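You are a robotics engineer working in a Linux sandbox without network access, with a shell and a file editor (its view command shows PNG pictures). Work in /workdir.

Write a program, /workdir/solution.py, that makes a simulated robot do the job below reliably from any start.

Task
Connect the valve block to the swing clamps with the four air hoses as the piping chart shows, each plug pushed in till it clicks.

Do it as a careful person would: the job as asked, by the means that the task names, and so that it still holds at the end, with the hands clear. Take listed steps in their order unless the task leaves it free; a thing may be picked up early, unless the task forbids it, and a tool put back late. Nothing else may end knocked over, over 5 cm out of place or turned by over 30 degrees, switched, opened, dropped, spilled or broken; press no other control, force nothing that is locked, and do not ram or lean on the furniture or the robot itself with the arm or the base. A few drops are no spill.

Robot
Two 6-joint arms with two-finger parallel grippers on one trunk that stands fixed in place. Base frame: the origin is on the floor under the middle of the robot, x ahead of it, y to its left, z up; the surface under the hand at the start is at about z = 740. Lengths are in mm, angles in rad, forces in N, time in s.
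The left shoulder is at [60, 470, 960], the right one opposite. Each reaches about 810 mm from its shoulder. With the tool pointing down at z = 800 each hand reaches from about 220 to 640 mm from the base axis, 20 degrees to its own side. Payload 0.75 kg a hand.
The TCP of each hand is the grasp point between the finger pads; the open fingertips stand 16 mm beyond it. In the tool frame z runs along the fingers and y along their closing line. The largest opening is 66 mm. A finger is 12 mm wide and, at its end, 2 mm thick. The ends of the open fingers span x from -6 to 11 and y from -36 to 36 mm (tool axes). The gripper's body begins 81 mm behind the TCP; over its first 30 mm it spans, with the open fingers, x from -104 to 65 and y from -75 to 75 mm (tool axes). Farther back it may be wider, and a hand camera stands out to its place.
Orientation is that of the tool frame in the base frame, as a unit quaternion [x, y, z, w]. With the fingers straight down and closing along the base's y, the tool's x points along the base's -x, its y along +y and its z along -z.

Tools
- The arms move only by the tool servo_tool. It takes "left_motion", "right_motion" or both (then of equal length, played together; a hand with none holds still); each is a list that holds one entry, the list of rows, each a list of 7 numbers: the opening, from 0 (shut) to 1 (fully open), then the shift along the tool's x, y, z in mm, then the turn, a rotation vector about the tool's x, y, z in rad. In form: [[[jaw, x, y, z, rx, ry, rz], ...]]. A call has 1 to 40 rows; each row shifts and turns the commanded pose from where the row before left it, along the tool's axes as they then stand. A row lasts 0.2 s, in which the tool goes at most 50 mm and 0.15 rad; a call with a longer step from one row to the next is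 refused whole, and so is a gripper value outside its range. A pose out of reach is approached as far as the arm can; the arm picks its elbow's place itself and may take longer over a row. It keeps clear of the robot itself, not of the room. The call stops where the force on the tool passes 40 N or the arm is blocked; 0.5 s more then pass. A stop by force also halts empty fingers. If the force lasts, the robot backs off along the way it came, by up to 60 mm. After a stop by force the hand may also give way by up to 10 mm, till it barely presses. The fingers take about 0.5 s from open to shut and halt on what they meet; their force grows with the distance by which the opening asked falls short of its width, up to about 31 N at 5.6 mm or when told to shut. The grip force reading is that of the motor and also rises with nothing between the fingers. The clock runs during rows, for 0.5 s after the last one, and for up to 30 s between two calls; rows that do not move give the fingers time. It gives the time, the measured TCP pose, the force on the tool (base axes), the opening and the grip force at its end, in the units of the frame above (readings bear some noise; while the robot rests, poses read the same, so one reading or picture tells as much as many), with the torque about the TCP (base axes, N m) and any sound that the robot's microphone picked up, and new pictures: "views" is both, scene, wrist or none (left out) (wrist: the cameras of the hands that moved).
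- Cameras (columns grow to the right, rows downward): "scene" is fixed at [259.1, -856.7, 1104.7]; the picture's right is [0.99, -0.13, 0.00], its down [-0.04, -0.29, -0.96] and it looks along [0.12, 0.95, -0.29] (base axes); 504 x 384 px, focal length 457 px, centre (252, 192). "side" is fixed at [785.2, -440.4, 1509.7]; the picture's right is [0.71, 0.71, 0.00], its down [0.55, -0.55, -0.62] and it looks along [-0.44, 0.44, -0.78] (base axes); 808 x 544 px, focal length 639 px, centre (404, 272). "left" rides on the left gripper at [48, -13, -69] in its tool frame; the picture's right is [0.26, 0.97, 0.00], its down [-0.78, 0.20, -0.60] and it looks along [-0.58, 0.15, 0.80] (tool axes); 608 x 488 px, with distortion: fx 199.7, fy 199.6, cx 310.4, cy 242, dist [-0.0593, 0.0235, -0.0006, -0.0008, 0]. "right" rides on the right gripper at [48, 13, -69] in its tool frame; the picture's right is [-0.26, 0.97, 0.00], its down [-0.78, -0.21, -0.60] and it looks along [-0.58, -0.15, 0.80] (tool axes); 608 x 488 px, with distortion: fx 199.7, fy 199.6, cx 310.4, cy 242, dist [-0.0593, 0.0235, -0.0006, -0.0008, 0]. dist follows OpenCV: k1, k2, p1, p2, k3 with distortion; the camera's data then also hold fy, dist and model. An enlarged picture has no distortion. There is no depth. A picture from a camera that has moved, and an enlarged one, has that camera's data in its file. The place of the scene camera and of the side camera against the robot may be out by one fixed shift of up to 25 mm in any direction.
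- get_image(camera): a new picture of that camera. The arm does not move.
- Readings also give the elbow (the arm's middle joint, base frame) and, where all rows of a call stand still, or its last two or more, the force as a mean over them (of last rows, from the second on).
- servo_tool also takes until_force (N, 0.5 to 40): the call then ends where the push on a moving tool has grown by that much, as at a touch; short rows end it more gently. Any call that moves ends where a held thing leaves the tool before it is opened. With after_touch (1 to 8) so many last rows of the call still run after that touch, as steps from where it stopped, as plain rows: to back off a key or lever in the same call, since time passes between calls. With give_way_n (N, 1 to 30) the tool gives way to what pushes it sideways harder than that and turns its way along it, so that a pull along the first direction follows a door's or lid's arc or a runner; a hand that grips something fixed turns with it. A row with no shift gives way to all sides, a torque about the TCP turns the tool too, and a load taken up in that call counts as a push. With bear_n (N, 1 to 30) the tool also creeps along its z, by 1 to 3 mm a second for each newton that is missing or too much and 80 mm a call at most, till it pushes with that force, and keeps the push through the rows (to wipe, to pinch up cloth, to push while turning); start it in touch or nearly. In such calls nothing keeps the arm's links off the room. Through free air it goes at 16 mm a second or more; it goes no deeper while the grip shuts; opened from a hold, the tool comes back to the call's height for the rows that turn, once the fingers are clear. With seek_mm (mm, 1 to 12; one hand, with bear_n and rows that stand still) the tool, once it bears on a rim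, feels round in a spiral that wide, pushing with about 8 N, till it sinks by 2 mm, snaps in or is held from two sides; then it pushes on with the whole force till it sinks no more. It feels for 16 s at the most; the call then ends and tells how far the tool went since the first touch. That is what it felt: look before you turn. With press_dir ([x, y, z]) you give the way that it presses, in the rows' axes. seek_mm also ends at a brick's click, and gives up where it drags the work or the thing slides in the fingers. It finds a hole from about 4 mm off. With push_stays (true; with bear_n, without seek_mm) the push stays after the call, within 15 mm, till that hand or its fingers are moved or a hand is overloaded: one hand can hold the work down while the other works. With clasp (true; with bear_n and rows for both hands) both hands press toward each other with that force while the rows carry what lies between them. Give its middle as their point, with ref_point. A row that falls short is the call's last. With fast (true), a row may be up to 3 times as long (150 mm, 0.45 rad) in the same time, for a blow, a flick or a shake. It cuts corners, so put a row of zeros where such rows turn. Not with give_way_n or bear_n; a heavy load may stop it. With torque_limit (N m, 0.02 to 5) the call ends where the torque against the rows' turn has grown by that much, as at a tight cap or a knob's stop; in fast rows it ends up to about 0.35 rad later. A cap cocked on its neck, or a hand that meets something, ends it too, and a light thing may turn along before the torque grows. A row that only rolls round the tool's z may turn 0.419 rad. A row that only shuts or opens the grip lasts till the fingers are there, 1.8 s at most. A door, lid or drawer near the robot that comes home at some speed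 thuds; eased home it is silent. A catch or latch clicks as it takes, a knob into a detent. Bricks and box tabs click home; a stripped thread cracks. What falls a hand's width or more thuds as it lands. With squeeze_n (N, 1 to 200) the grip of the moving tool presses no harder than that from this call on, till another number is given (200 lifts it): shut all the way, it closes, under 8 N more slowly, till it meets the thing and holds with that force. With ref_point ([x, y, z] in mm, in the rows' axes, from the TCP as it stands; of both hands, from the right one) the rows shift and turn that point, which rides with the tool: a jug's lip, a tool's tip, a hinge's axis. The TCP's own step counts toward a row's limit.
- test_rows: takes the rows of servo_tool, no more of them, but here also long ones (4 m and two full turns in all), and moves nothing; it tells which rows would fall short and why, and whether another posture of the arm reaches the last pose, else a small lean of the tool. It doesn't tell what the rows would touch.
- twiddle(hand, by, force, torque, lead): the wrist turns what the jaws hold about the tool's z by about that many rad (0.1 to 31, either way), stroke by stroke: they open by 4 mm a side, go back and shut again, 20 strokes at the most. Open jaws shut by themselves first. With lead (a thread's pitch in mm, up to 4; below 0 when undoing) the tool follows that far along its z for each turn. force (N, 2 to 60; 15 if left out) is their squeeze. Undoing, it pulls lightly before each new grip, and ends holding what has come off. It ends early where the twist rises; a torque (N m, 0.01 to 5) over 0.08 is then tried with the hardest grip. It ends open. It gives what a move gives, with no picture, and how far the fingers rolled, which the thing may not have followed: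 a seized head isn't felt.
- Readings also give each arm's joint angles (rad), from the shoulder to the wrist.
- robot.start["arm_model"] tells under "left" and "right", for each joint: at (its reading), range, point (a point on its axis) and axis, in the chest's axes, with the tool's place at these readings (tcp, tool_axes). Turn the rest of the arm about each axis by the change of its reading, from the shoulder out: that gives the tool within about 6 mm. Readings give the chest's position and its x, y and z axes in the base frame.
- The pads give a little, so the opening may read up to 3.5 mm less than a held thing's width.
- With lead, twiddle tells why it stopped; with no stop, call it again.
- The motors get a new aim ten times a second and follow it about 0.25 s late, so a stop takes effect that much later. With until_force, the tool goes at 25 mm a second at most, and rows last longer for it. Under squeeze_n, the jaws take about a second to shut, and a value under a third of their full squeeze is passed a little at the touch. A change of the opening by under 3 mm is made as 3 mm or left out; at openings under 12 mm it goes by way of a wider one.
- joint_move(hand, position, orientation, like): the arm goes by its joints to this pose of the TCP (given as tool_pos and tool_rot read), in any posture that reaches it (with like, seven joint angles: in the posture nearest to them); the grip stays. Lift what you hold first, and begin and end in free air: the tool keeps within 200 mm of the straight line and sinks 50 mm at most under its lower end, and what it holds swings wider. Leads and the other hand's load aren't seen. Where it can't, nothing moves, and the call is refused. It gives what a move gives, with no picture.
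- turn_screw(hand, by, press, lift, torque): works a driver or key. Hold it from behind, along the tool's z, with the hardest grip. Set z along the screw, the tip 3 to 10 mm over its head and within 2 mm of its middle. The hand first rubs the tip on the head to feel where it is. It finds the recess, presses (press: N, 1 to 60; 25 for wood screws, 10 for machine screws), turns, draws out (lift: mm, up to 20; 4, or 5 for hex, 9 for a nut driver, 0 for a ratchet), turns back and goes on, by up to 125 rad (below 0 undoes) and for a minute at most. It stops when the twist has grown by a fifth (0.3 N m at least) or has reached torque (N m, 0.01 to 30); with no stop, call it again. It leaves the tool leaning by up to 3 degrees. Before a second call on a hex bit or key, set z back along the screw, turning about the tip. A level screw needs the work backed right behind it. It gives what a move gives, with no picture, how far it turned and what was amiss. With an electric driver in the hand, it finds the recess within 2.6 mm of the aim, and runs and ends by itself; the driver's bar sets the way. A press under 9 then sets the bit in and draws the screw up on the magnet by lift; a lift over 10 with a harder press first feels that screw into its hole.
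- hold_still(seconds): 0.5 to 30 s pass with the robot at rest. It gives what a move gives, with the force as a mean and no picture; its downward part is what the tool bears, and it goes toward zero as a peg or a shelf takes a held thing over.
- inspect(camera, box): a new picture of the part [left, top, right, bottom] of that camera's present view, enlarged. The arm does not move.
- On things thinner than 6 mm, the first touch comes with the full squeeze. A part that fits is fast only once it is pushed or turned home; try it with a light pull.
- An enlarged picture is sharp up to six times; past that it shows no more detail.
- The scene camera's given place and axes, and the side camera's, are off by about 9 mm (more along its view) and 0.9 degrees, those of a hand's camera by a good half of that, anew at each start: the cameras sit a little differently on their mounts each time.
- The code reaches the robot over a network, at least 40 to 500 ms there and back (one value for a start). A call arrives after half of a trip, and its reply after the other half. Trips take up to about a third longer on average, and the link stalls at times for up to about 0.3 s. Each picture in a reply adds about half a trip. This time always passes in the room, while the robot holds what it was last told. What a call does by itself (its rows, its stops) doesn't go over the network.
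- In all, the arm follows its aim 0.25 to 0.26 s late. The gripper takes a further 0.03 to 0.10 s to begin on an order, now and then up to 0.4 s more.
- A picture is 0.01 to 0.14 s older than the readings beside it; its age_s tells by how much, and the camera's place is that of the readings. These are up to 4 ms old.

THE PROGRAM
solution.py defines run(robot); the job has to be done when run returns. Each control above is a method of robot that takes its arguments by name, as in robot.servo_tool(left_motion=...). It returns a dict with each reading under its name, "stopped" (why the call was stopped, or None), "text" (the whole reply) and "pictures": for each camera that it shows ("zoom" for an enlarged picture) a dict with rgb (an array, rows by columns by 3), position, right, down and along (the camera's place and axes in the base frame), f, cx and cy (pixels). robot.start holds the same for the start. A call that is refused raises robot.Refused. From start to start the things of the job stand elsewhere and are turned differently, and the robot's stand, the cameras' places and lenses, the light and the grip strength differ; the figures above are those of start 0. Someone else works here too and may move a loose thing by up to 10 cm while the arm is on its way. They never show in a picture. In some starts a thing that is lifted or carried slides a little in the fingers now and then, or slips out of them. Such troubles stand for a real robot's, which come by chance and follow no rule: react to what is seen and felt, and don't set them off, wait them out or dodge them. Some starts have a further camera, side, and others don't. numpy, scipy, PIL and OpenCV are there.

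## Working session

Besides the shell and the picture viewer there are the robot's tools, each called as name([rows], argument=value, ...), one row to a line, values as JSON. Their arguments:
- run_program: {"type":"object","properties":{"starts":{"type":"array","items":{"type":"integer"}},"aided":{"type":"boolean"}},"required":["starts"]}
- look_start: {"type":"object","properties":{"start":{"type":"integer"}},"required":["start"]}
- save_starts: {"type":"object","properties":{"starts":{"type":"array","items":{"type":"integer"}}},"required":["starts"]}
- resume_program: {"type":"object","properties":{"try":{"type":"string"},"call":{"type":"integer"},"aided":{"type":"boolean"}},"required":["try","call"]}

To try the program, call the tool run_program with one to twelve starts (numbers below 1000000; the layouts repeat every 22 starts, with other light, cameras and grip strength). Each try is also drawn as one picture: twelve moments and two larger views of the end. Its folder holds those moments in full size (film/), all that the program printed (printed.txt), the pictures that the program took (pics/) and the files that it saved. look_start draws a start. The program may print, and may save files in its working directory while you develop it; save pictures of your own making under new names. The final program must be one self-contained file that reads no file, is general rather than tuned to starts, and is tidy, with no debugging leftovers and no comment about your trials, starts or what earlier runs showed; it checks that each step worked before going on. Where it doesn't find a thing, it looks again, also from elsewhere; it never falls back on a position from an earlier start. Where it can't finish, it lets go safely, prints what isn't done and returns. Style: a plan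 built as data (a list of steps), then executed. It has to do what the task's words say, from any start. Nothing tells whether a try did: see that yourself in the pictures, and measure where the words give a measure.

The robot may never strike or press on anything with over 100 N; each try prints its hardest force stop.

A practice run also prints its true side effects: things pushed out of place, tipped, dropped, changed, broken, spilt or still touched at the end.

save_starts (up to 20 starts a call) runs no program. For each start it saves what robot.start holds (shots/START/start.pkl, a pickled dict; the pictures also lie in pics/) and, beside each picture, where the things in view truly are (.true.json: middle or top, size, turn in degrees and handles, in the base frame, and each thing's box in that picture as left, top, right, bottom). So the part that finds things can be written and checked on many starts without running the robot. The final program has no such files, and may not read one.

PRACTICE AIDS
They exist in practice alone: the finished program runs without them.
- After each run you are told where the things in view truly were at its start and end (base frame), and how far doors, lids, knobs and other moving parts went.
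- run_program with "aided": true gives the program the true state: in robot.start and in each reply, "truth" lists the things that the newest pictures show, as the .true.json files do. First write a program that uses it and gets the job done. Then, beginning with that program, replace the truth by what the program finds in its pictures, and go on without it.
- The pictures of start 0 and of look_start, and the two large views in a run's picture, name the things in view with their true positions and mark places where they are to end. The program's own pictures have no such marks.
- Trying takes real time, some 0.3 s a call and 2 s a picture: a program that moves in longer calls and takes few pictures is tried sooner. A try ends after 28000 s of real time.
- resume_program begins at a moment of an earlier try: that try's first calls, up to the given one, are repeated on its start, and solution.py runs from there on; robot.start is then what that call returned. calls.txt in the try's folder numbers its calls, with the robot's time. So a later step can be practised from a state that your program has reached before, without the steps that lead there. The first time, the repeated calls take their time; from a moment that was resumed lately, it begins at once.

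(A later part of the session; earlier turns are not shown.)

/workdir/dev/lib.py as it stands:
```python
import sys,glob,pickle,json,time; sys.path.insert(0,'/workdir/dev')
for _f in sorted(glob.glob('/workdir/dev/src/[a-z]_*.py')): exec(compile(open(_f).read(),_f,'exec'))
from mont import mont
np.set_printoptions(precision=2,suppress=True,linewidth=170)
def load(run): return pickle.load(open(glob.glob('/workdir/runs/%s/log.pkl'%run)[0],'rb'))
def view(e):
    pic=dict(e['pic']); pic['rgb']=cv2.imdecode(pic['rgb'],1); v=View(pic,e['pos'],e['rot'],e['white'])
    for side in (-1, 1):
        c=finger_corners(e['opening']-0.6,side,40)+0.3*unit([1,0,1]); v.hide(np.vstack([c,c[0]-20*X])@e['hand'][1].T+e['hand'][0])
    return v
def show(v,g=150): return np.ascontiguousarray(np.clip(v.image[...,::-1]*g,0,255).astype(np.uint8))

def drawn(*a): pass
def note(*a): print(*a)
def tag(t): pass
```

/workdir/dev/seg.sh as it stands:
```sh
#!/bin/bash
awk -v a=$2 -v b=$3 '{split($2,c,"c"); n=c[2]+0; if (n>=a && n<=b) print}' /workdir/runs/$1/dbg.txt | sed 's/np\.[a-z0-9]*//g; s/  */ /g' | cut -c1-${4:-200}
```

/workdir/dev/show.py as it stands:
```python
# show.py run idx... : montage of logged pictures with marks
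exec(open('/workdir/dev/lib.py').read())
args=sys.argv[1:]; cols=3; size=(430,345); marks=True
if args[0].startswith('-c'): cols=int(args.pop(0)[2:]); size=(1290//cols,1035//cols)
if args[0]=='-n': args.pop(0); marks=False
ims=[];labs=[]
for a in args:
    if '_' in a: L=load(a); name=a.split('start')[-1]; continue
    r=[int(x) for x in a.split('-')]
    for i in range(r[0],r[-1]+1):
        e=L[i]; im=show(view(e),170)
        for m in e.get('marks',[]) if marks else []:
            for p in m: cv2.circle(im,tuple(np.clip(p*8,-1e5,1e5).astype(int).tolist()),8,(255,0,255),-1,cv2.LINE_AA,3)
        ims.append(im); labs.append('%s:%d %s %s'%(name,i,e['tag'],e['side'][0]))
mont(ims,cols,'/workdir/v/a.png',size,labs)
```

run_program(starts=[11,12,13,14,15,16])

```text
start 11: the program ran to its end; ended at 589 s after 472 calls; force stops 2, the hardest at 40 N; side effects: none; picture: runs/038_start11/film.png
truly, at the start (base frame, mm): red air hose middle [316.0, 9.0, 743.0]; red hose plug middle [304.0, 255.0, 747.0], turned 56.0 degrees; red hose plug middle [328.0, -236.0, 747.0], turned 37.0 degrees; blue air hose middle [270.0, -221.0, 743.0]; blue hose plug middle [288.0, 23.0, 747.0], turned 20.0 degrees; blue hose plug middle [257.0, -467.0, 747.0], turned 45.0 degrees; yellow air hose middle [413.0, -158.0, 743.0]; yellow hose plug middle [360.0, 82.0, 747.0], turned 41.0 degrees; yellow hose plug middle [471.0, -396.0, 747.0], turned -167.0 degrees; green air hose middle [308.0, -139.0, 743.0]; green hose plug middle [302.0, 106.0, 747.0], turned 153.0 degrees; green hose plug middle [315.0, -384.0, 747.0], turned 156.0 degrees; piping chart middle [717.0, -132.0, 873.0], turned -79.0 degrees
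truly, at the end (base frame, mm): red air hose middle [326.0, -59.0, 762.0]; red hose plug middle [435.0, 85.0, 785.0], turned 122.0 degrees; red hose plug middle [435.0, -190.0, 785.0], turned -83.0 degrees; blue air hose middle [313.0, -56.0, 763.0]; blue hose plug middle [435.0, 45.0, 785.0], turned 90.0 degrees; blue hose plug middle [435.0, -150.0, 785.0], turned -90.0 degrees; yellow air hose middle [331.0, -146.0, 762.0]; yellow hose plug middle [435.0, 5.0, 785.0], turned -94.0 degrees; yellow hose plug middle [435.0, -300.0, 785.0], turned -85.0 degrees; green air hose middle [317.0, -137.0, 763.0]; green hose plug middle [435.0, -35.0, 785.0], turned -89.0 degrees; green hose plug middle [435.0, -260.0, 785.0], turned -92.0 degrees
connect a clamp port: the fingers did not close on the hose alone
All four hoses are connected.

start 12: the program ran to its end; ended at 666 s after 433 calls; force stops 0; side effects: none; picture: runs/038_start12/film.png
truly, at the start (base frame, mm): red air hose middle [448.0, 100.0, 745.0]; red hose plug middle [498.0, 337.0, 747.0], turned 176.0 degrees; red hose plug middle [394.0, -135.0, 747.0], turned 155.0 degrees; blue air hose middle [333.0, 82.0, 743.0]; blue hose plug middle [377.0, 323.0, 747.0], turned 14.0 degrees; blue hose plug middle [293.0, -160.0, 747.0], turned 39.0 degrees; yellow air hose middle [441.0, 100.0, 743.0]; yellow hose plug middle [433.0, 345.0, 747.0], turned 21.0 degrees; yellow hose plug middle [452.0, -144.0, 747.0], turned -138.0 degrees; green air hose middle [384.0, -46.0, 744.0]; green hose plug middle [444.0, 192.0, 747.0], turned -105.0 degrees; green hose plug middle [327.0, -285.0, 747.0], turned 148.0 degrees
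truly, at the end (base frame, mm): red air hose middle [377.0, 42.0, 761.0]; red hose plug middle [485.0, 185.0, 785.0], turned 91.0 degrees; red hose plug middle [485.0, -90.0, 785.0], turned 50.0 degrees; blue air hose middle [363.0, 42.0, 763.0]; blue hose plug middle [485.0, 145.0, 785.0], turned 146.0 degrees; blue hose plug middle [485.0, -50.0, 785.0], turned -115.0 degrees; yellow air hose middle [382.0, -45.0, 764.0]; yellow hose plug middle [485.0, 105.0, 785.0], turned 98.0 degrees; yellow hose plug middle [485.0, -200.0, 785.0], turned 91.0 degrees; green air hose middle [368.0, -39.0, 763.0]; green hose plug middle [485.0, 65.0, 785.0], turned 95.0 degrees; green hose plug middle [485.0, -160.0, 785.0], turned -25.0 degrees; ramp shoe middle [430.0, -610.0, 759.0], turned 90.0 degrees; flat shoe middle [530.0, -610.0, 759.0], turned -86.0 degrees
All four hoses are connected.

start 13: the program ran to its end; ended at 631 s after 459 calls; force stops 1, the hardest at 40 N; side effects: none; picture: runs/038_start13/film.png
truly, at the start (base frame, mm): red air hose middle [369.0, -120.0, 744.0]; red hose plug middle [423.0, 120.0, 747.0], turned -103.0 degrees; red hose plug middle [324.0, -361.0, 747.0], turned 68.0 degrees; blue air hose middle [278.0, -121.0, 743.0]; blue hose plug middle [301.0, 123.0, 747.0], turned 18.0 degrees; blue hose plug middle [259.0, -366.0, 747.0], turned 44.0 degrees; yellow air hose middle [331.0, 1.0, 744.0]; yellow hose plug middle [323.0, 247.0, 747.0], turned 76.0 degrees; yellow hose plug middle [363.0, -242.0, 747.0], turned -72.0 degrees; green air hose middle [404.0, 48.0, 743.0]; green hose plug middle [396.0, 291.0, 747.0], turned -178.0 degrees; green hose plug middle [423.0, -195.0, 747.0], turned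 180.0 degrees
truly, at the end (base frame, mm): red air hose middle [330.0, -16.0, 762.0]; red hose plug middle [435.0, 135.0, 785.0], turned 90.0 degrees; red hose plug middle [435.0, -140.0, 785.0], turned 98.0 degrees; blue air hose middle [312.0, -8.0, 763.0]; blue hose plug middle [435.0, 95.0, 785.0], turned -79.0 degrees; blue hose plug middle [435.0, -100.0, 785.0], turned -92.0 degrees; yellow air hose middle [332.0, -88.0, 769.0]; yellow hose plug middle [435.0, 55.0, 785.0], turned -69.0 degrees; yellow hose plug middle [435.0, -250.0, 785.0], turned 87.0 degrees; green air hose middle [328.0, -79.0, 766.0]; green hose plug middle [435.0, 15.0, 785.0], turned -89.0 degrees; green hose plug middle [435.0, -210.0, 785.0], turned -92.0 degrees; ramp shoe middle [380.0, -660.0, 759.0], turned 90.0 degrees; flat shoe middle [480.0, -660.0, 759.0], turned -86.0 degrees; flat shoe middle [380.0, -750.0, 759.0], turned -96.0 degrees; ramp shoe middle [480.0, -750.0, 759.0], turned -80.0 degrees
All four hoses are connected.

start 14: the program ran to its end; ended at 1151 s after 727 calls; force stops 0; side effects: none; picture: runs/038_start14/film.png
truly, at the start (base frame, mm): red air hose middle [471.0, -86.0, 743.0]; red hose plug middle [441.0, 158.0, 747.0], turned 61.0 degrees; red hose plug middle [501.0, -330.0, 747.0], turned 41.0 degrees; blue air hose middle [326.0, -210.0, 743.0]; blue hose plug middle [314.0, 34.0, 747.0], turned 27.0 degrees; blue hose plug middle [342.0, -456.0, 747.0], turned 52.0 degrees; yellow air hose middle [459.0, -163.0, 743.0]; yellow hose plug middle [427.0, 80.0, 747.0], turned 56.0 degrees; yellow hose plug middle [495.0, -406.0, 747.0], turned 142.0 degrees; green air hose middle [437.0, -258.0, 743.0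]; green hose plug middle [387.0, -17.0, 747.0], turned 164.0 degrees; green hose plug middle [488.0, -498.0, 747.0], turned 166.0 degrees
truly, at the end (base frame, mm): red air hose middle [426.0, -157.0, 762.0]; red hose plug middle [535.0, -15.0, 785.0], turned 92.0 degrees; red hose plug middle [535.0, -290.0, 785.0], turned -86.0 degrees; blue air hose middle [413.0, -158.0, 765.0]; blue hose plug middle [535.0, -55.0, 785.0], turned 78.0 degrees; blue hose plug middle [535.0, -250.0, 785.0], turned 75.0 degrees; yellow air hose middle [431.0, -246.0, 766.0]; yellow hose plug middle [535.0, -95.0, 785.0], turned 85.0 degrees; yellow hose plug middle [535.0, -400.0, 785.0], turned 88.0 degrees; green air hose middle [417.0, -239.0, 762.0]; green hose plug middle [535.0, -135.0, 785.0], turned 83.0 degrees; green hose plug middle [535.0, -360.0, 785.0], turned -87.0 degrees
connect a clamp port: the right arm was stopped on its way
port 1 does not show its red plug pushed home
port 2 does not show its blue plug pushed home
port 3 does not show its yellow plug pushed home
port 4 does not show its green plug pushed home
make good a valve port: the red hose is no longer where it was
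make good a valve port: the red hose is no longer where it was
make good a valve port: the red plug is no longer where it was
make good a valve port: the blue hose is no longer where it was
make good a valve port: the blue hose is no longer where it was
make good a valve port: the blue hose is no longer where it was
make good a valve port: the yellow hose is no longer where it was
make good a valve port: the yellow hose is no longer where it was
make good a valve port: the yellow hose is no longer where it was
Not connected: port 1, 2, 3, 4

start 15: the program ran to its end; ended at 708 s after 471 calls; force stops 0; side effects: none; picture: runs/038_start15/film.png
truly, at the start (base frame, mm): red air hose middle [347.0, 0.0, 745.0]; red hose plug middle [384.0, 240.0, 747.0], turned 151.0 degrees; red hose plug middle [332.0, -240.0, 747.0], turned 139.0 degrees; blue air hose middle [232.0, -131.0, 743.0]; blue hose plug middle [219.0, 113.0, 747.0], turned 27.0 degrees; blue hose plug middle [250.0, -377.0, 747.0], turned 52.0 degrees; yellow air hose middle [376.0, -91.0, 745.0]; yellow hose plug middle [341.0, 150.0, 747.0], turned 7.0 degrees; yellow hose plug middle [402.0, -330.0, 747.0], turned 24.0 degrees; green air hose middle [396.0, -74.0, 743.0]; green hose plug middle [436.0, 168.0, 747.0], turned 169.0 degrees; green hose plug middle [358.0, -316.0, 747.0], turned 173.0 degrees; piping chart middle [686.0, 35.0, 873.0], turned -80.0 degrees
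truly, at the end (base frame, mm): red air hose middle [325.0, -11.0, 765.0]; red hose plug middle [435.0, 135.0, 785.0], turned -94.0 degrees; red hose plug middle [435.0, -140.0, 785.0], turned 28.0 degrees; blue air hose middle [312.0, -4.0, 766.0]; blue hose plug middle [435.0, 95.0, 785.0], turned -89.0 degrees; blue hose plug middle [435.0, -100.0, 785.0], turned -90.0 degrees; yellow air hose middle [330.0, -96.0, 768.0]; yellow hose plug middle [435.0, 55.0, 785.0], turned -87.0 degrees; yellow hose plug middle [435.0, -250.0, 785.0], turned 84.0 degrees; green air hose middle [319.0, -83.0, 764.0]; green hose plug middle [435.0, 15.0, 785.0], turned -76.0 degrees; green hose plug middle [435.0, -210.0, 785.0], turned -88.0 degrees; ramp shoe middle [380.0, -660.0, 759.0], turned 90.0 degrees; flat shoe middle [480.0, -660.0, 759.0], turned -86.0 degrees; flat shoe middle [380.0, -750.0, 759.0], turned -96.0 degrees; ramp shoe middle [480.0, -750.0, 759.0], turned -80.0 degrees
All four hoses are connected.

start 16: the program ran to its end; ended at 715 s after 576 calls; force stops 0; side effects: none; picture: runs/038_start16/film.png
truly, at the start (base frame, mm): red air hose middle [431.0, -127.0, 745.0]; red hose plug middle [382.0, 113.0, 747.0], turned 143.0 degrees; red hose plug middle [470.0, -370.0, 747.0], turned 72.0 degrees; blue air hose middle [278.0, -200.0, 743.0]; blue hose plug middle [297.0, 44.0, 747.0], turned 20.0 degrees; blue hose plug middle [263.0, -446.0, 747.0], turned 45.0 degrees; yellow air hose middle [473.0, -168.0, 745.0]; yellow hose plug middle [510.0, 76.0, 747.0], turned 16.0 degrees; yellow hose plug middle [413.0, -403.0, 747.0], turned -152.0 degrees; green air hose middle [413.0, -237.0, 743.0]; green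 hose plug middle [466.0, 2.0, 747.0], turned 168.0 degrees; green hose plug middle [377.0, -480.0, 747.0], turned 173.0 degrees; piping chart middle [750.0, -217.0, 873.0], turned -96.0 degrees
truly, at the end (base frame, mm): red air hose middle [376.0, -165.0, 765.0]; red hose plug middle [485.0, -15.0, 785.0], turned -89.0 degrees; red hose plug middle [485.0, -290.0, 785.0], turned 91.0 degrees; blue air hose middle [362.0, -155.0, 766.0]; blue hose plug middle [485.0, -55.0, 785.0], turned -90.0 degrees; blue hose plug middle [485.0, -250.0, 785.0], turned -90.0 degrees; yellow air hose middle [383.0, -238.0, 766.0]; yellow hose plug middle [485.0, -95.0, 785.0], turned -65.0 degrees; yellow hose plug middle [485.0, -400.0, 785.0], turned -91.0 degrees; green air hose middle [368.0, -236.0, 765.0]; green hose plug middle [485.0, -135.0, 785.0], turned -89.0 degrees; green hose plug middle [485.0, -360.0, 785.0], turned -89.0 degrees
connect a clamp port: the plug sits askew in the fingers
connect a clamp port: the plug sits askew in the fingers
All four hoses are connected.
```

```bash
cd /workdir; python3 dev/sum.py 038 | cut -c1-260
```

```text
## 038_start11
   4 green c60 p15 l 2.3 h92 p30 r0 w14.2/2.6 in4.9 F20,0,0,0,3 pull0.1 ok
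   3 yellow c104 p25 l 5.5 h100 p20 r0 w14.2/0.1 in5.3 F20,0,-1,0,0 pull0.1 ok
   2 blue c146 p35 l 5.2 h84 p20 r-10 w12.5/2.3 in5.3 F20,0,4,0,0 pull0.1 ok
   1 red c189 p45 l 0.0 h96 p30 r0 w14.2/2.9 in5.5 F20,0,-1,0,0 pull0.1 ok
   A blue c234 p55 r 1.5 h-92 p30 r-10 w13.4/3.1 in7.6 F18,0,-1,0,0 pull0.1 ok
   B red c275 p65 r 0.0 h-68 p30 r0 w14.2/1.6 in4.8 F20,0,-1,0,0 pull0.4 ok
   D yellow c317 p75 *r 12.7 h-54 p20 r0 !stopped in row 1 (right hand): the force on the tool pass w14.4/7. -> c330 p78 port the fingers did not close on the hose alone
   D yellow c336 p79 *r 12.6 h-48 p20 r0 w3.8/6.7 !stopped in row 1 (right hand): the force on the tool pass r 2.4 h-40 p30 r-10 w12.6/2.9 in4.6 F20,0,0,0,3 pull-0.0 ok
   C green c401 p94 r 1.8 h-60 p30 r-10 w12.5/2.8 in1.8 in1.9 in1.4 in5. F20,0,-1,0,0 pull0.1 ok
   plugged {'A': -1.75, 'B': -1.5, 'C': -1.75, 'D': -1.75}
   plugged {'1': -2.0, '2': -2.0, '3': -1.75, '4': -1.75}
## 038_start12
   4 green c63 p16 l 0.0 h72 p30 r0 w14.3/3.9 in5.4 PRESS l 0.0 h1 p30.0 r0.0 w9.5 F22,0,-1,0,0 pull0.2 ok
   1 red c129 p30 l 4.0 h88 p20 r-10 w14.0/2.8 in7.7 F18,0,-1,0,0 pull0.2 ok
   3 yellow c170 p40 l 0.7 h96 p25 r0 w14.3/1.3 in5.4 F20,0,-1,0,0 pull0.1 ok
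   2 blue c212 p50 l 0.0 h80 p30 r0 w14.3/1. in4.7 F20,0,0,0,3 pull0.2 ok
   A blue c257 p60 r 0.2 h-64 p30 r0 w14.3/1.4 in8. F20,0,-1,0,0 pull0.1 ok
   B red c299 p70 r 0.0 h-60 p30 r0 w14.3/1.5 in5.2 F20,0,-1,0,0 pull0.3 ok
   D yellow c341 p80 r 3.5 h-44 p30 r10 w12.7/2.2 in5.7 F20,0,-1,0,0 pull0.2 ok
   C green c383 p90 r 0.0 h-76 p30 r0 w14.3/2.3 in5. F20,0,-1,0,0 pull0.1 ok
   plugged {'A': -2.25, 'B': -1.75, 'C': -2.0, 'D': -2.5}
   plugged {'1': -1.5, '2': -2.0, '3': -2.25, '4': -1.5}
## 038_start13
   4 green c63 p16 l 0.9 h88 p30 r0 w14.3/1.4 in5.1 F20,0,4,0,0 pull-0.0 ok
   3 yellow c106 p26 l 0.1 h96 p30 r0 w14.3/1.5 in4.9 F20,0,4,0,0 pull-0.1 ok
   clear 2 for 1 c149 p36 *l 2.3 h84 p20 r0 w14.3/1. | 1 red c172 p42 l 6.2 h76 p30 r-20 w12.6/3.5 in5.2 F20,0,-1,0,0 pull0.1 ok
   2 blue c214 p52 l 0.0 h84 p30 r0 w14.3/1.5 in5.1 F20,0,-1,0,0 pull0.1 ok
   A blue c257 p62 r 1.5 h-84 p30 r-10 w12.6/3.2 in4.9 F20,0,-1,0,0 pull0.1 ok
   B red c299 p72 r 0.0 h-92 p30 r0 w14.3/1.9 in5.7 F20,0,-1,0,0 pull0.1 ok
   C green c341 p82 *r 10.4 h-25 p40 r0 !stopped in row 1 (right hand): the force on the tool pass w3.6/7.2 r 0.0 h-72 p30 r0 w12.6/1.3 in4.3 F20,0,4,0,0 pull0.3 ok
   D yellow c407 p97 r 0.2 h-64 p30 r0 w14.3/3.1 in5.4 F20,0,-1,0,0 pull0.2 ok
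   plugged {'A': -2.25, 'B': -1.75, 'C': -2.0, 'D': -2.5}
   plugged {'1': -1.75, '2': -2.25, '3': -2.5, '4': -1.5}
## 038_start14
   4 green c63 p16 *l 5.5 h276 p20 r0 w14.5/0.4 r 0.0 h48 p30 r0 w14.3/1.5 in5.4 F18,0,-1,0,0 pull0.0 ok
   3 yellow c131 p32 *l 3.8 h276 p20 r0 w14.5/0.7 *l 4.0 h84 p20 r0 w14.3/1.4 r 0.1 h40 p30 r0 w14.3/1.7 in7.8 F18,0,-1,0,0 pull0.0 ok
   2 blue c222 p54 *l 5.2 h268 p20 r0 w14.3/0.5 r 0.1 h44 p30 r0 w14.3/1.5 in5.3 F18,0,-1,0,0 pull0.2 ok
   1 red c289 p70 l 5.4 h96 p25 r-10 w13.9/3.8 in5.2 !afresh True [ 6.4  0.1  1.8  1.   0.  -1.6] !blocked F20,0,0,0,3 pull0.1 ok
   A blue c337 p80 r 0.8 h-68 p35 r0 w14.3/2.1 in7.3 F18,0,-1,0,0 pull0.3 ok
   B red c378 p90 r 0.2 h-44 p30 r0 w14.3/1. in5.1 F20,0,4,0,0 pull0.2 ok
   clear D for C c421 p100 *r 3.6 h-24 p0 r0 w14.3/-1.2 | C green c444 p106 r 1.0 h-24 p30 r0 w14.3/0.6 in4.4 PRESS r 0.6 h-1 p30.0 r-20.0 w9.7 F22,0,-1,0,0 pull0.2 ok
   D yellow c509 p120 r 2.4 h-60 p30 r0 w14.3/1.1 !stopped in row 7 (right hand): the held thing left the to -> c524 p124 port the right arm was stopped on its way
   D yellow c531 p125 r 1.8 h-68 p30 r0 w14.3/2.1 in7.5 F18,0,-1,0,0 pull0.1 ok
   plugged {'A': -1.5, 'B': -1.0, 'C': -1.25, 'D': -2.0}
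    -> c575 p135 1
    -> c575 p135 2
    -> c575 p135 3
    -> c575 p135 4
   1 red c581 p137 *r 7.2 h0 p40 r0 -> c589 p138 valve port the red hose is no longer where it was
   1 red c599 p140 *r 7.4 h12 p20 r0 -> c606 p141 valve port the red hose is no longer where it was
   1 red c616 p143 l 16.1 h0 p35 r-20 -> c622 p144 valve port the red plug is no longer where it was
   2 blue c631 p146 *r 5.4 h-6 p20 r0 -> c638 p147 valve port the blue hose is no longer where it was
   2 blue c648 p149 *r 5.3 h-6 p20 r0 -> c655 p150 valve port the blue hose is no longer where it was
   2 blue c665 p152 *r 5.4 h-6 p20 r0 -> c672 p153 valve port the blue hose is no longer where it was
   3 yellow c682 p155 *r 9.5 h0 p20 r0 -> c689 p156 valve port the yellow hose is no longer where it was
   3 yellow c699 p158 *r 9.9 h-6 p20 r0 -> c706 p159 valve port the yellow hose is no longer where it was
   3 yellow c716 p161 *r 10.4 h0 p20 r0 -> c723 p162 valve port the yellow hose is no longer where it was
## 038_start15
   4 green c69 p18 *l 9.4 h80 p0 r-14 w13.6/0.4 l 0.9 h84 p30 r0 w14.4/0.9 in5.2 F20,0,-1,0,0 pull0.1 ok
   3 yellow c134 p34 l 0.1 h92 p30 r0 w14.4/1.8 in8.2 F20,0,-1,0,0 pull0.1 ok
   2 blue c176 p44 *l 8.1 h92 p0 r14 w12.4/0.7 l 0.0 h88 p30 r0 w14.4/1.2 in5.4 F20,0,-1,0,0 pull0.1 ok
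   1 red c241 p60 l 0.4 h84 p35 r0 w14.4/1.7 in8. F20,0,-1,0,0 pull0.2 ok
   A blue c290 p72 r 6.4 h-96 p30 r-20 w12.4/3.7 in5. F20,0,4,0,0 pull0.2 ok
   B red c333 p82 r 0.0 h-84 p30 r0 w14.4/1.5 in5.1 F20,0,-1,0,0 pull0.2 ok
   C green c375 p92 r 0.0 h-76 p30 r0 w14.0/2. in4.7 F20,0,0,0,3 pull0.1 ok
   D yellow c421 p102 r 0.2 h-52 p30 r0 w14.4/1.6 in5.1 F20,0,-1,0,0 pull0.2 ok
   plugged {'A': -1.75, 'B': -1.75, 'C': -1.75, 'D': -2.25}
   plugged {'1': -2.0, '2': -2.75, '3': -2.5, '4': -1.75}
## 038_start16
   4 green c63 p16 *l 9.4 h264 p20 r14 w13.8/2.2 *l 3.8 h56 p0 r0 w14.4/2.8 r 0.8 h36 p35 r0 w14.3/1.7 in5.3 F20,0,-1,0,0 pull0.2 ok
   3 yellow c156 p38 *l 10.4 h80 p0 r-14 w12.5/1.2 r 0.4 h40 p30 r0 w14.3/1.7 in5.5 F20,0,-1,0,0 pull0.1 ok
   2 blue c224 p54 l 7.5 h88 p20 r0 w14.3/0.6 in7.9 PRESS r 0.0 h-0 p30.0 r0.0 w9.5 F22,0,-1,0,0 pull0.0 ok
   1 red c290 p68 l 2.2 h68 p30 r0 w14.3/1.7 in5.4 F20,0,-1,0,0 pull0.1 ok
   A blue c334 p78 r 3.2 h-96 p35 r-10 w12.6/3.9 in5. F20,0,-1,0,0 pull0.2 ok
   B red c378 p88 r 0.2 h-36 p30 r0 w14.3/1.6 in5.4 F20,0,0,0,3 -> c412 p97 port the plug sits askew in the fingers
   plugged {'B': 4.75}
   plugged {'B': 4.5}
   plugged {'B': 4.5}
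   started B c425 p100 PRESS r 0.2 h-0 p30.0 r-10.0 w9.5 F22,0,-1,0,0 pull0.2 ok
   C green c452 p105 r 0.9 h-68 p30 r0 w14.3/1.5 in8. F20,0,-1,0,0 pull0.3 ok
   D yellow c494 p115 r 2.4 h-72 p25 r0 w14.3/1.5 in5.6 F20,0,0,0,3 -> c528 p124 port the plug sits askew in the fingers
   plugged {'D': 4.5}
   plugged {'D': 4.5}
   plugged {'D': 4.25}
   started D c541 p127 PRESS r 1.1 h-0 p25.0 r-10.0 w9.6 F22,0,-1,0,0 pull0.3 ok
   plugged {'A': -1.25, 'B': -1.5, 'C': -1.75, 'D': -2.0}
   plugged {'1': -1.75, '2': -2.25, '3': -2.0, '4': -1.5}
```

```bash
cd /workdir; dev/seg.sh 038_start11 317 352 240; dev/seg.sh 038_start13 341 357 240;  dev/seg.sh 038_start14 315 332 200; dev/seg.sh 038_start14 519 531 300; python3 dev/show.py -c3 038_start11 75-82 038_start13 85
```

```text
[401 c317 p75] over [('D', array([ 463.4, -374.3]), -60, 0.98), ('C', array([ 319.4, -382.3]), -60, 0.92)]
[401 c317 p75] ===== D yellow
[401 c317 p75] holds [(array([ 463.4, -374.3]), 0.98), (array([ 444.4, -346.3]), 0.99), (array([ 439.4, -338.3]), 0.98), (array([ 435.4, -331.3]), 0.98), (array([ 430.4, -319.3]), 0.98), (array([ 426.4, -309.3]), 0.98), (array([ 420.4, -297
[401 c319 p75] stage right 12.7 Grasp(heading=-54, pitch=20, roll=0) Find(pos=array([ 401.4, -272.3, 743. ]), heading=126, colour='yellow', score=0.97406405) [ 308.8 -269.3 741.5 -54. 20. 0. ]
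[407 c323 p76] hose 70.0 [ 401.4 -272.3 743. ] [(array([ 398.4, -262.3]), 0.94), (array([ 408.4, -276.3]), 0.93), (array([ 403.4, -269.3]), 0.91)]
[409 c325 p77] hose 28.0 [ 403.4 -269.3 743. ] [(array([ 404.4, -270.3]), 0.95), (array([ 411.4, -279.3]), 0.94), (array([ 398.4, -261.3]), 0.94)]
[413 c327 p77] down [2.4 2.2 6.8 0.1 0.3 0.9]
[414 c329 p78] !! stopped in row 1 (right hand): the force on the tool passed its limit at 40 N (the readings are from after the stop); the commanded pose is now the measured one None
[414 c329 p78] width 14.4 [-1.2 0. 7. 0.1 0.4 -0. ]
[415 c330 p78] SETBACK connect a clamp port the fingers did not close on the hose alone
[422 c336 p79] over [('C', array([ 319.4, -383. ]), -64, 0.98), ('D', array([ 461.4, -373. ]), -60, 0.97)]
[422 c336 p79] ===== D yellow
[422 c336 p79] holds [(array([ 461.4, -373. ]), 0.97), (array([ 443.4, -344. ]), 0.99), (array([ 439.4, -337. ]), 0.97), (array([ 435.4, -330. ]), 0.98), (array([ 431.4, -320. ]), 0.99), (array([ 426.4, -308. ]), 0.98), (array([ 420.4, -296
[422 c338 p79] stage right 12.6 Grasp(heading=-48, pitch=20, roll=0) Find(pos=array([ 408.4, -280. , 743. ]), heading=132, colour='yellow', score=0.97175825) [ 317.6 -277.2 741.5 -48. 20. 0. ]
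[429 c342 p80] hose 70.0 [ 408.4 -280. 743. ] [(array([ 401.4, -267. ]), 0.94), (array([ 410.4, -278. ]), 0.93), (array([ 416.4, -285. ]), 0.92)]
[430 c344 p81] hose 28.0 [ 410.4 -278. 743. ] [(array([ 417.4, -286. ]), 0.96), (array([ 408.4, -275. ]), 0.95), (array([ 401.4, -266. ]), 0.94)]
[434 c346 p81] down [ 1. -1.9 6.6 -0.1 0.6 -0. ]
[436 c348 p82] width 3.8 [3.1 0.4 6.7 0.2 0.4 0.5]
[439 c350 p83] dragged 3.5
[440 c351 p83] !! stopped in row 1 (right hand): the force on the tool passed its limit at 40 N (the readings are from after the stop); the commanded pose is now the measured one None
[471 c341 p82] over [('D', array([ 374.4, -263.8]), -64, 0.99), ('C', array([ 444.4, -267.8]), -64, 0.97)]
[471 c341 p82] ===== C green
[471 c341 p82] holds [(array([ 444.4, -267.8]), 0.97), (array([ 431.4, -243.8]), 0.85), (array([ 427.4, -236.8]), 0.81), (array([ 421.4, -224.8]), 0.82), (array([ 418.4, -216.8]), 0.84), (array([ 415.4, -208.8]), 0.85), (array([ 411.4, -196
[471 c343 p82] stage right 10.4 Grasp(heading=-25, pitch=40, roll=0) Find(pos=array([ 431.4, -243.8, 743. ]), heading=120, colour='green', score=0.8497474) [ 335.1 -277.4 741.5 -60. 40. 0. ]
[478 c347 p83] hose 70.0 [ 431.4 -243.8 743. ] [(array([ 434.4, -250.8]), 0.91), (array([ 428.4, -241.8]), 0.87), (array([ 424.4, -234.8]), 0.84)]
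[480 c349 p84] hose 28.0 [ 428.4 -241.8 743. ] [(array([ 432.4, -247.8]), 0.89), (array([ 424.4, -232.8]), 0.89), (array([ 428.4, -240.8]), 0.88), (array([ 436.4, -254.8]), 0.76)]
[485 c351 p84] down [1.9 1. 7.1 0. 1.2 0.3]
[486 c353 p85] !! stopped in row 1 (right hand): the force on the tool passed its limit at 40 N (the readings are from after the stop); the commanded pose is now the measured one None
[486 c353 p85] width 3.6 [2. 1.4 7.2 0. 1.5 0.1]
[490 c355 p86] dragged 3.6
[532 c315 p78] steer [-3.5 0. 0. ] (0, 0, 0) (0, 0) [-5.8 -0.6 -0.3] 0 True [-8.4 8.9 1.4]
[534 c316 p78] steer [-1 0 0] (0, 0, 0) (0, 0) [-1.9 -0.8 -0.1] 0 True [-8.8 8.5 0.8]
[537 c317 p78] steer [2.5 0. 0. ] [3. 0. 0.] (0, 0) [3.9 0.7 1.5] 0 True [-5.5 1.6 -0.1]
[539 c318 p78] steer [5 0 0] [7. 0. 0.] (0, 0) [5.2 1. 1.5] 0 True [-16.6 10.5 1.7]
[539 c318 p78] in 5 [5.2 1. 1.5]
[541 c319 p78] steer [6.2 1. 1.5] (13, 0, -1) [0, 0] [9.1 1.7 2.3] 0 True [-13.9 1.6 -0.4]
[541 c319 p78] push (13, 0, -1, 0, 0)
[543 c320 p78] steer [10.1 1.7 2.3] (18, 0, -1) [0, 0] [9.7 1.5 2.2] 0 True [-25.5 8.9 -1.6]
[543 c320 p78] push (18, 0, -1, 0, 0)
[545 c321 p78] steer [10.7 1.5 2.2] (20, 0, -1) [0, 0] [10.3 1.5 2.2] 0 True [-19.7 4.1 0. ]
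[545 c321 p78] push (20, 0, -1, 0, 0)
[546 c322 p78] steer [11.3 1.5 2.2] (20, 0, 4) [0, 0] [10.8 1.4 2.5] 0 True [-26. 9.9 -4.3]
[546 c322 p78] push (20, 0, 4, 0, 0)
[548 c323 p78] !! None snap
[548 c323 p78] !! afresh True [ 6.4 0.1 1.8 1. 0. -1.6]
[548 c323 p78] steer [11.8 1.4 2.5] (20, 0, 0) [0, 3] [18.2 2.3 4.3] 1 False [ -3.8 -13.4 -7.5]
[548 c323 p78] push (20, 0, 0, 0, 3)
[549 c324 p78] steer [18.2 2.3 4.3] [2. 0. 0.] (0, 0) [17.7 2.3 4.9] 1 True [-20.4 1.5 -14. ]
[552 c325 p78] steer [16.7 2.3 4.9] [-2. -0. -0.] (0, 0) [17.6 2.5 5. ] 1 True [ -9.7 -2.5 -11.5]
[554 c326 p78] !! stopped in row 10 (left hand): the arm was blocked; the commanded pose is now the measured one None
[554 c326 p78] steer [18.6 2.5 5. ] [15. 0. 0.] (0, 0) [17.4 2. 5.2] 1 False [-1.1 1.5 -1.3]
[556 c327 p78] steer [17.4 2. 5.2] [2. 0. 0.] (0, 0) [17.7 1.9 4.2] 1 True [-11.6 10. 1.8]
[556 c327 p78] pull 0.1
[563 c331 p79] DONE 1
[846 c519 p123] pick 10.0 [ 386.2 -443.2 745.4] -58 near [1.0] fit [ 386.3 -443.4 746. ] -58 share 0.81 err [ 1.8 -0.4 0.1 0. 0.2 -0. ]
[850 c521 p123] down [-0.8 -0. 1.1 0. 0. 0. ]
[852 c523 p124] width 14.3 [1.2 1.3 1.1 0.2 0. 0.2]
[855 c524 p124] !! stopped in row 7 (right hand): the held thing left the tool; the commanded pose is now the measured one None
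[855 c524 p124] SETBACK connect a clamp port the right arm was stopped on its way
[864 c531 p125] over [('D', array([ 382.5, -455.2]), -68, 0.98)]
[864 c531 p125] ===== D yellow
```

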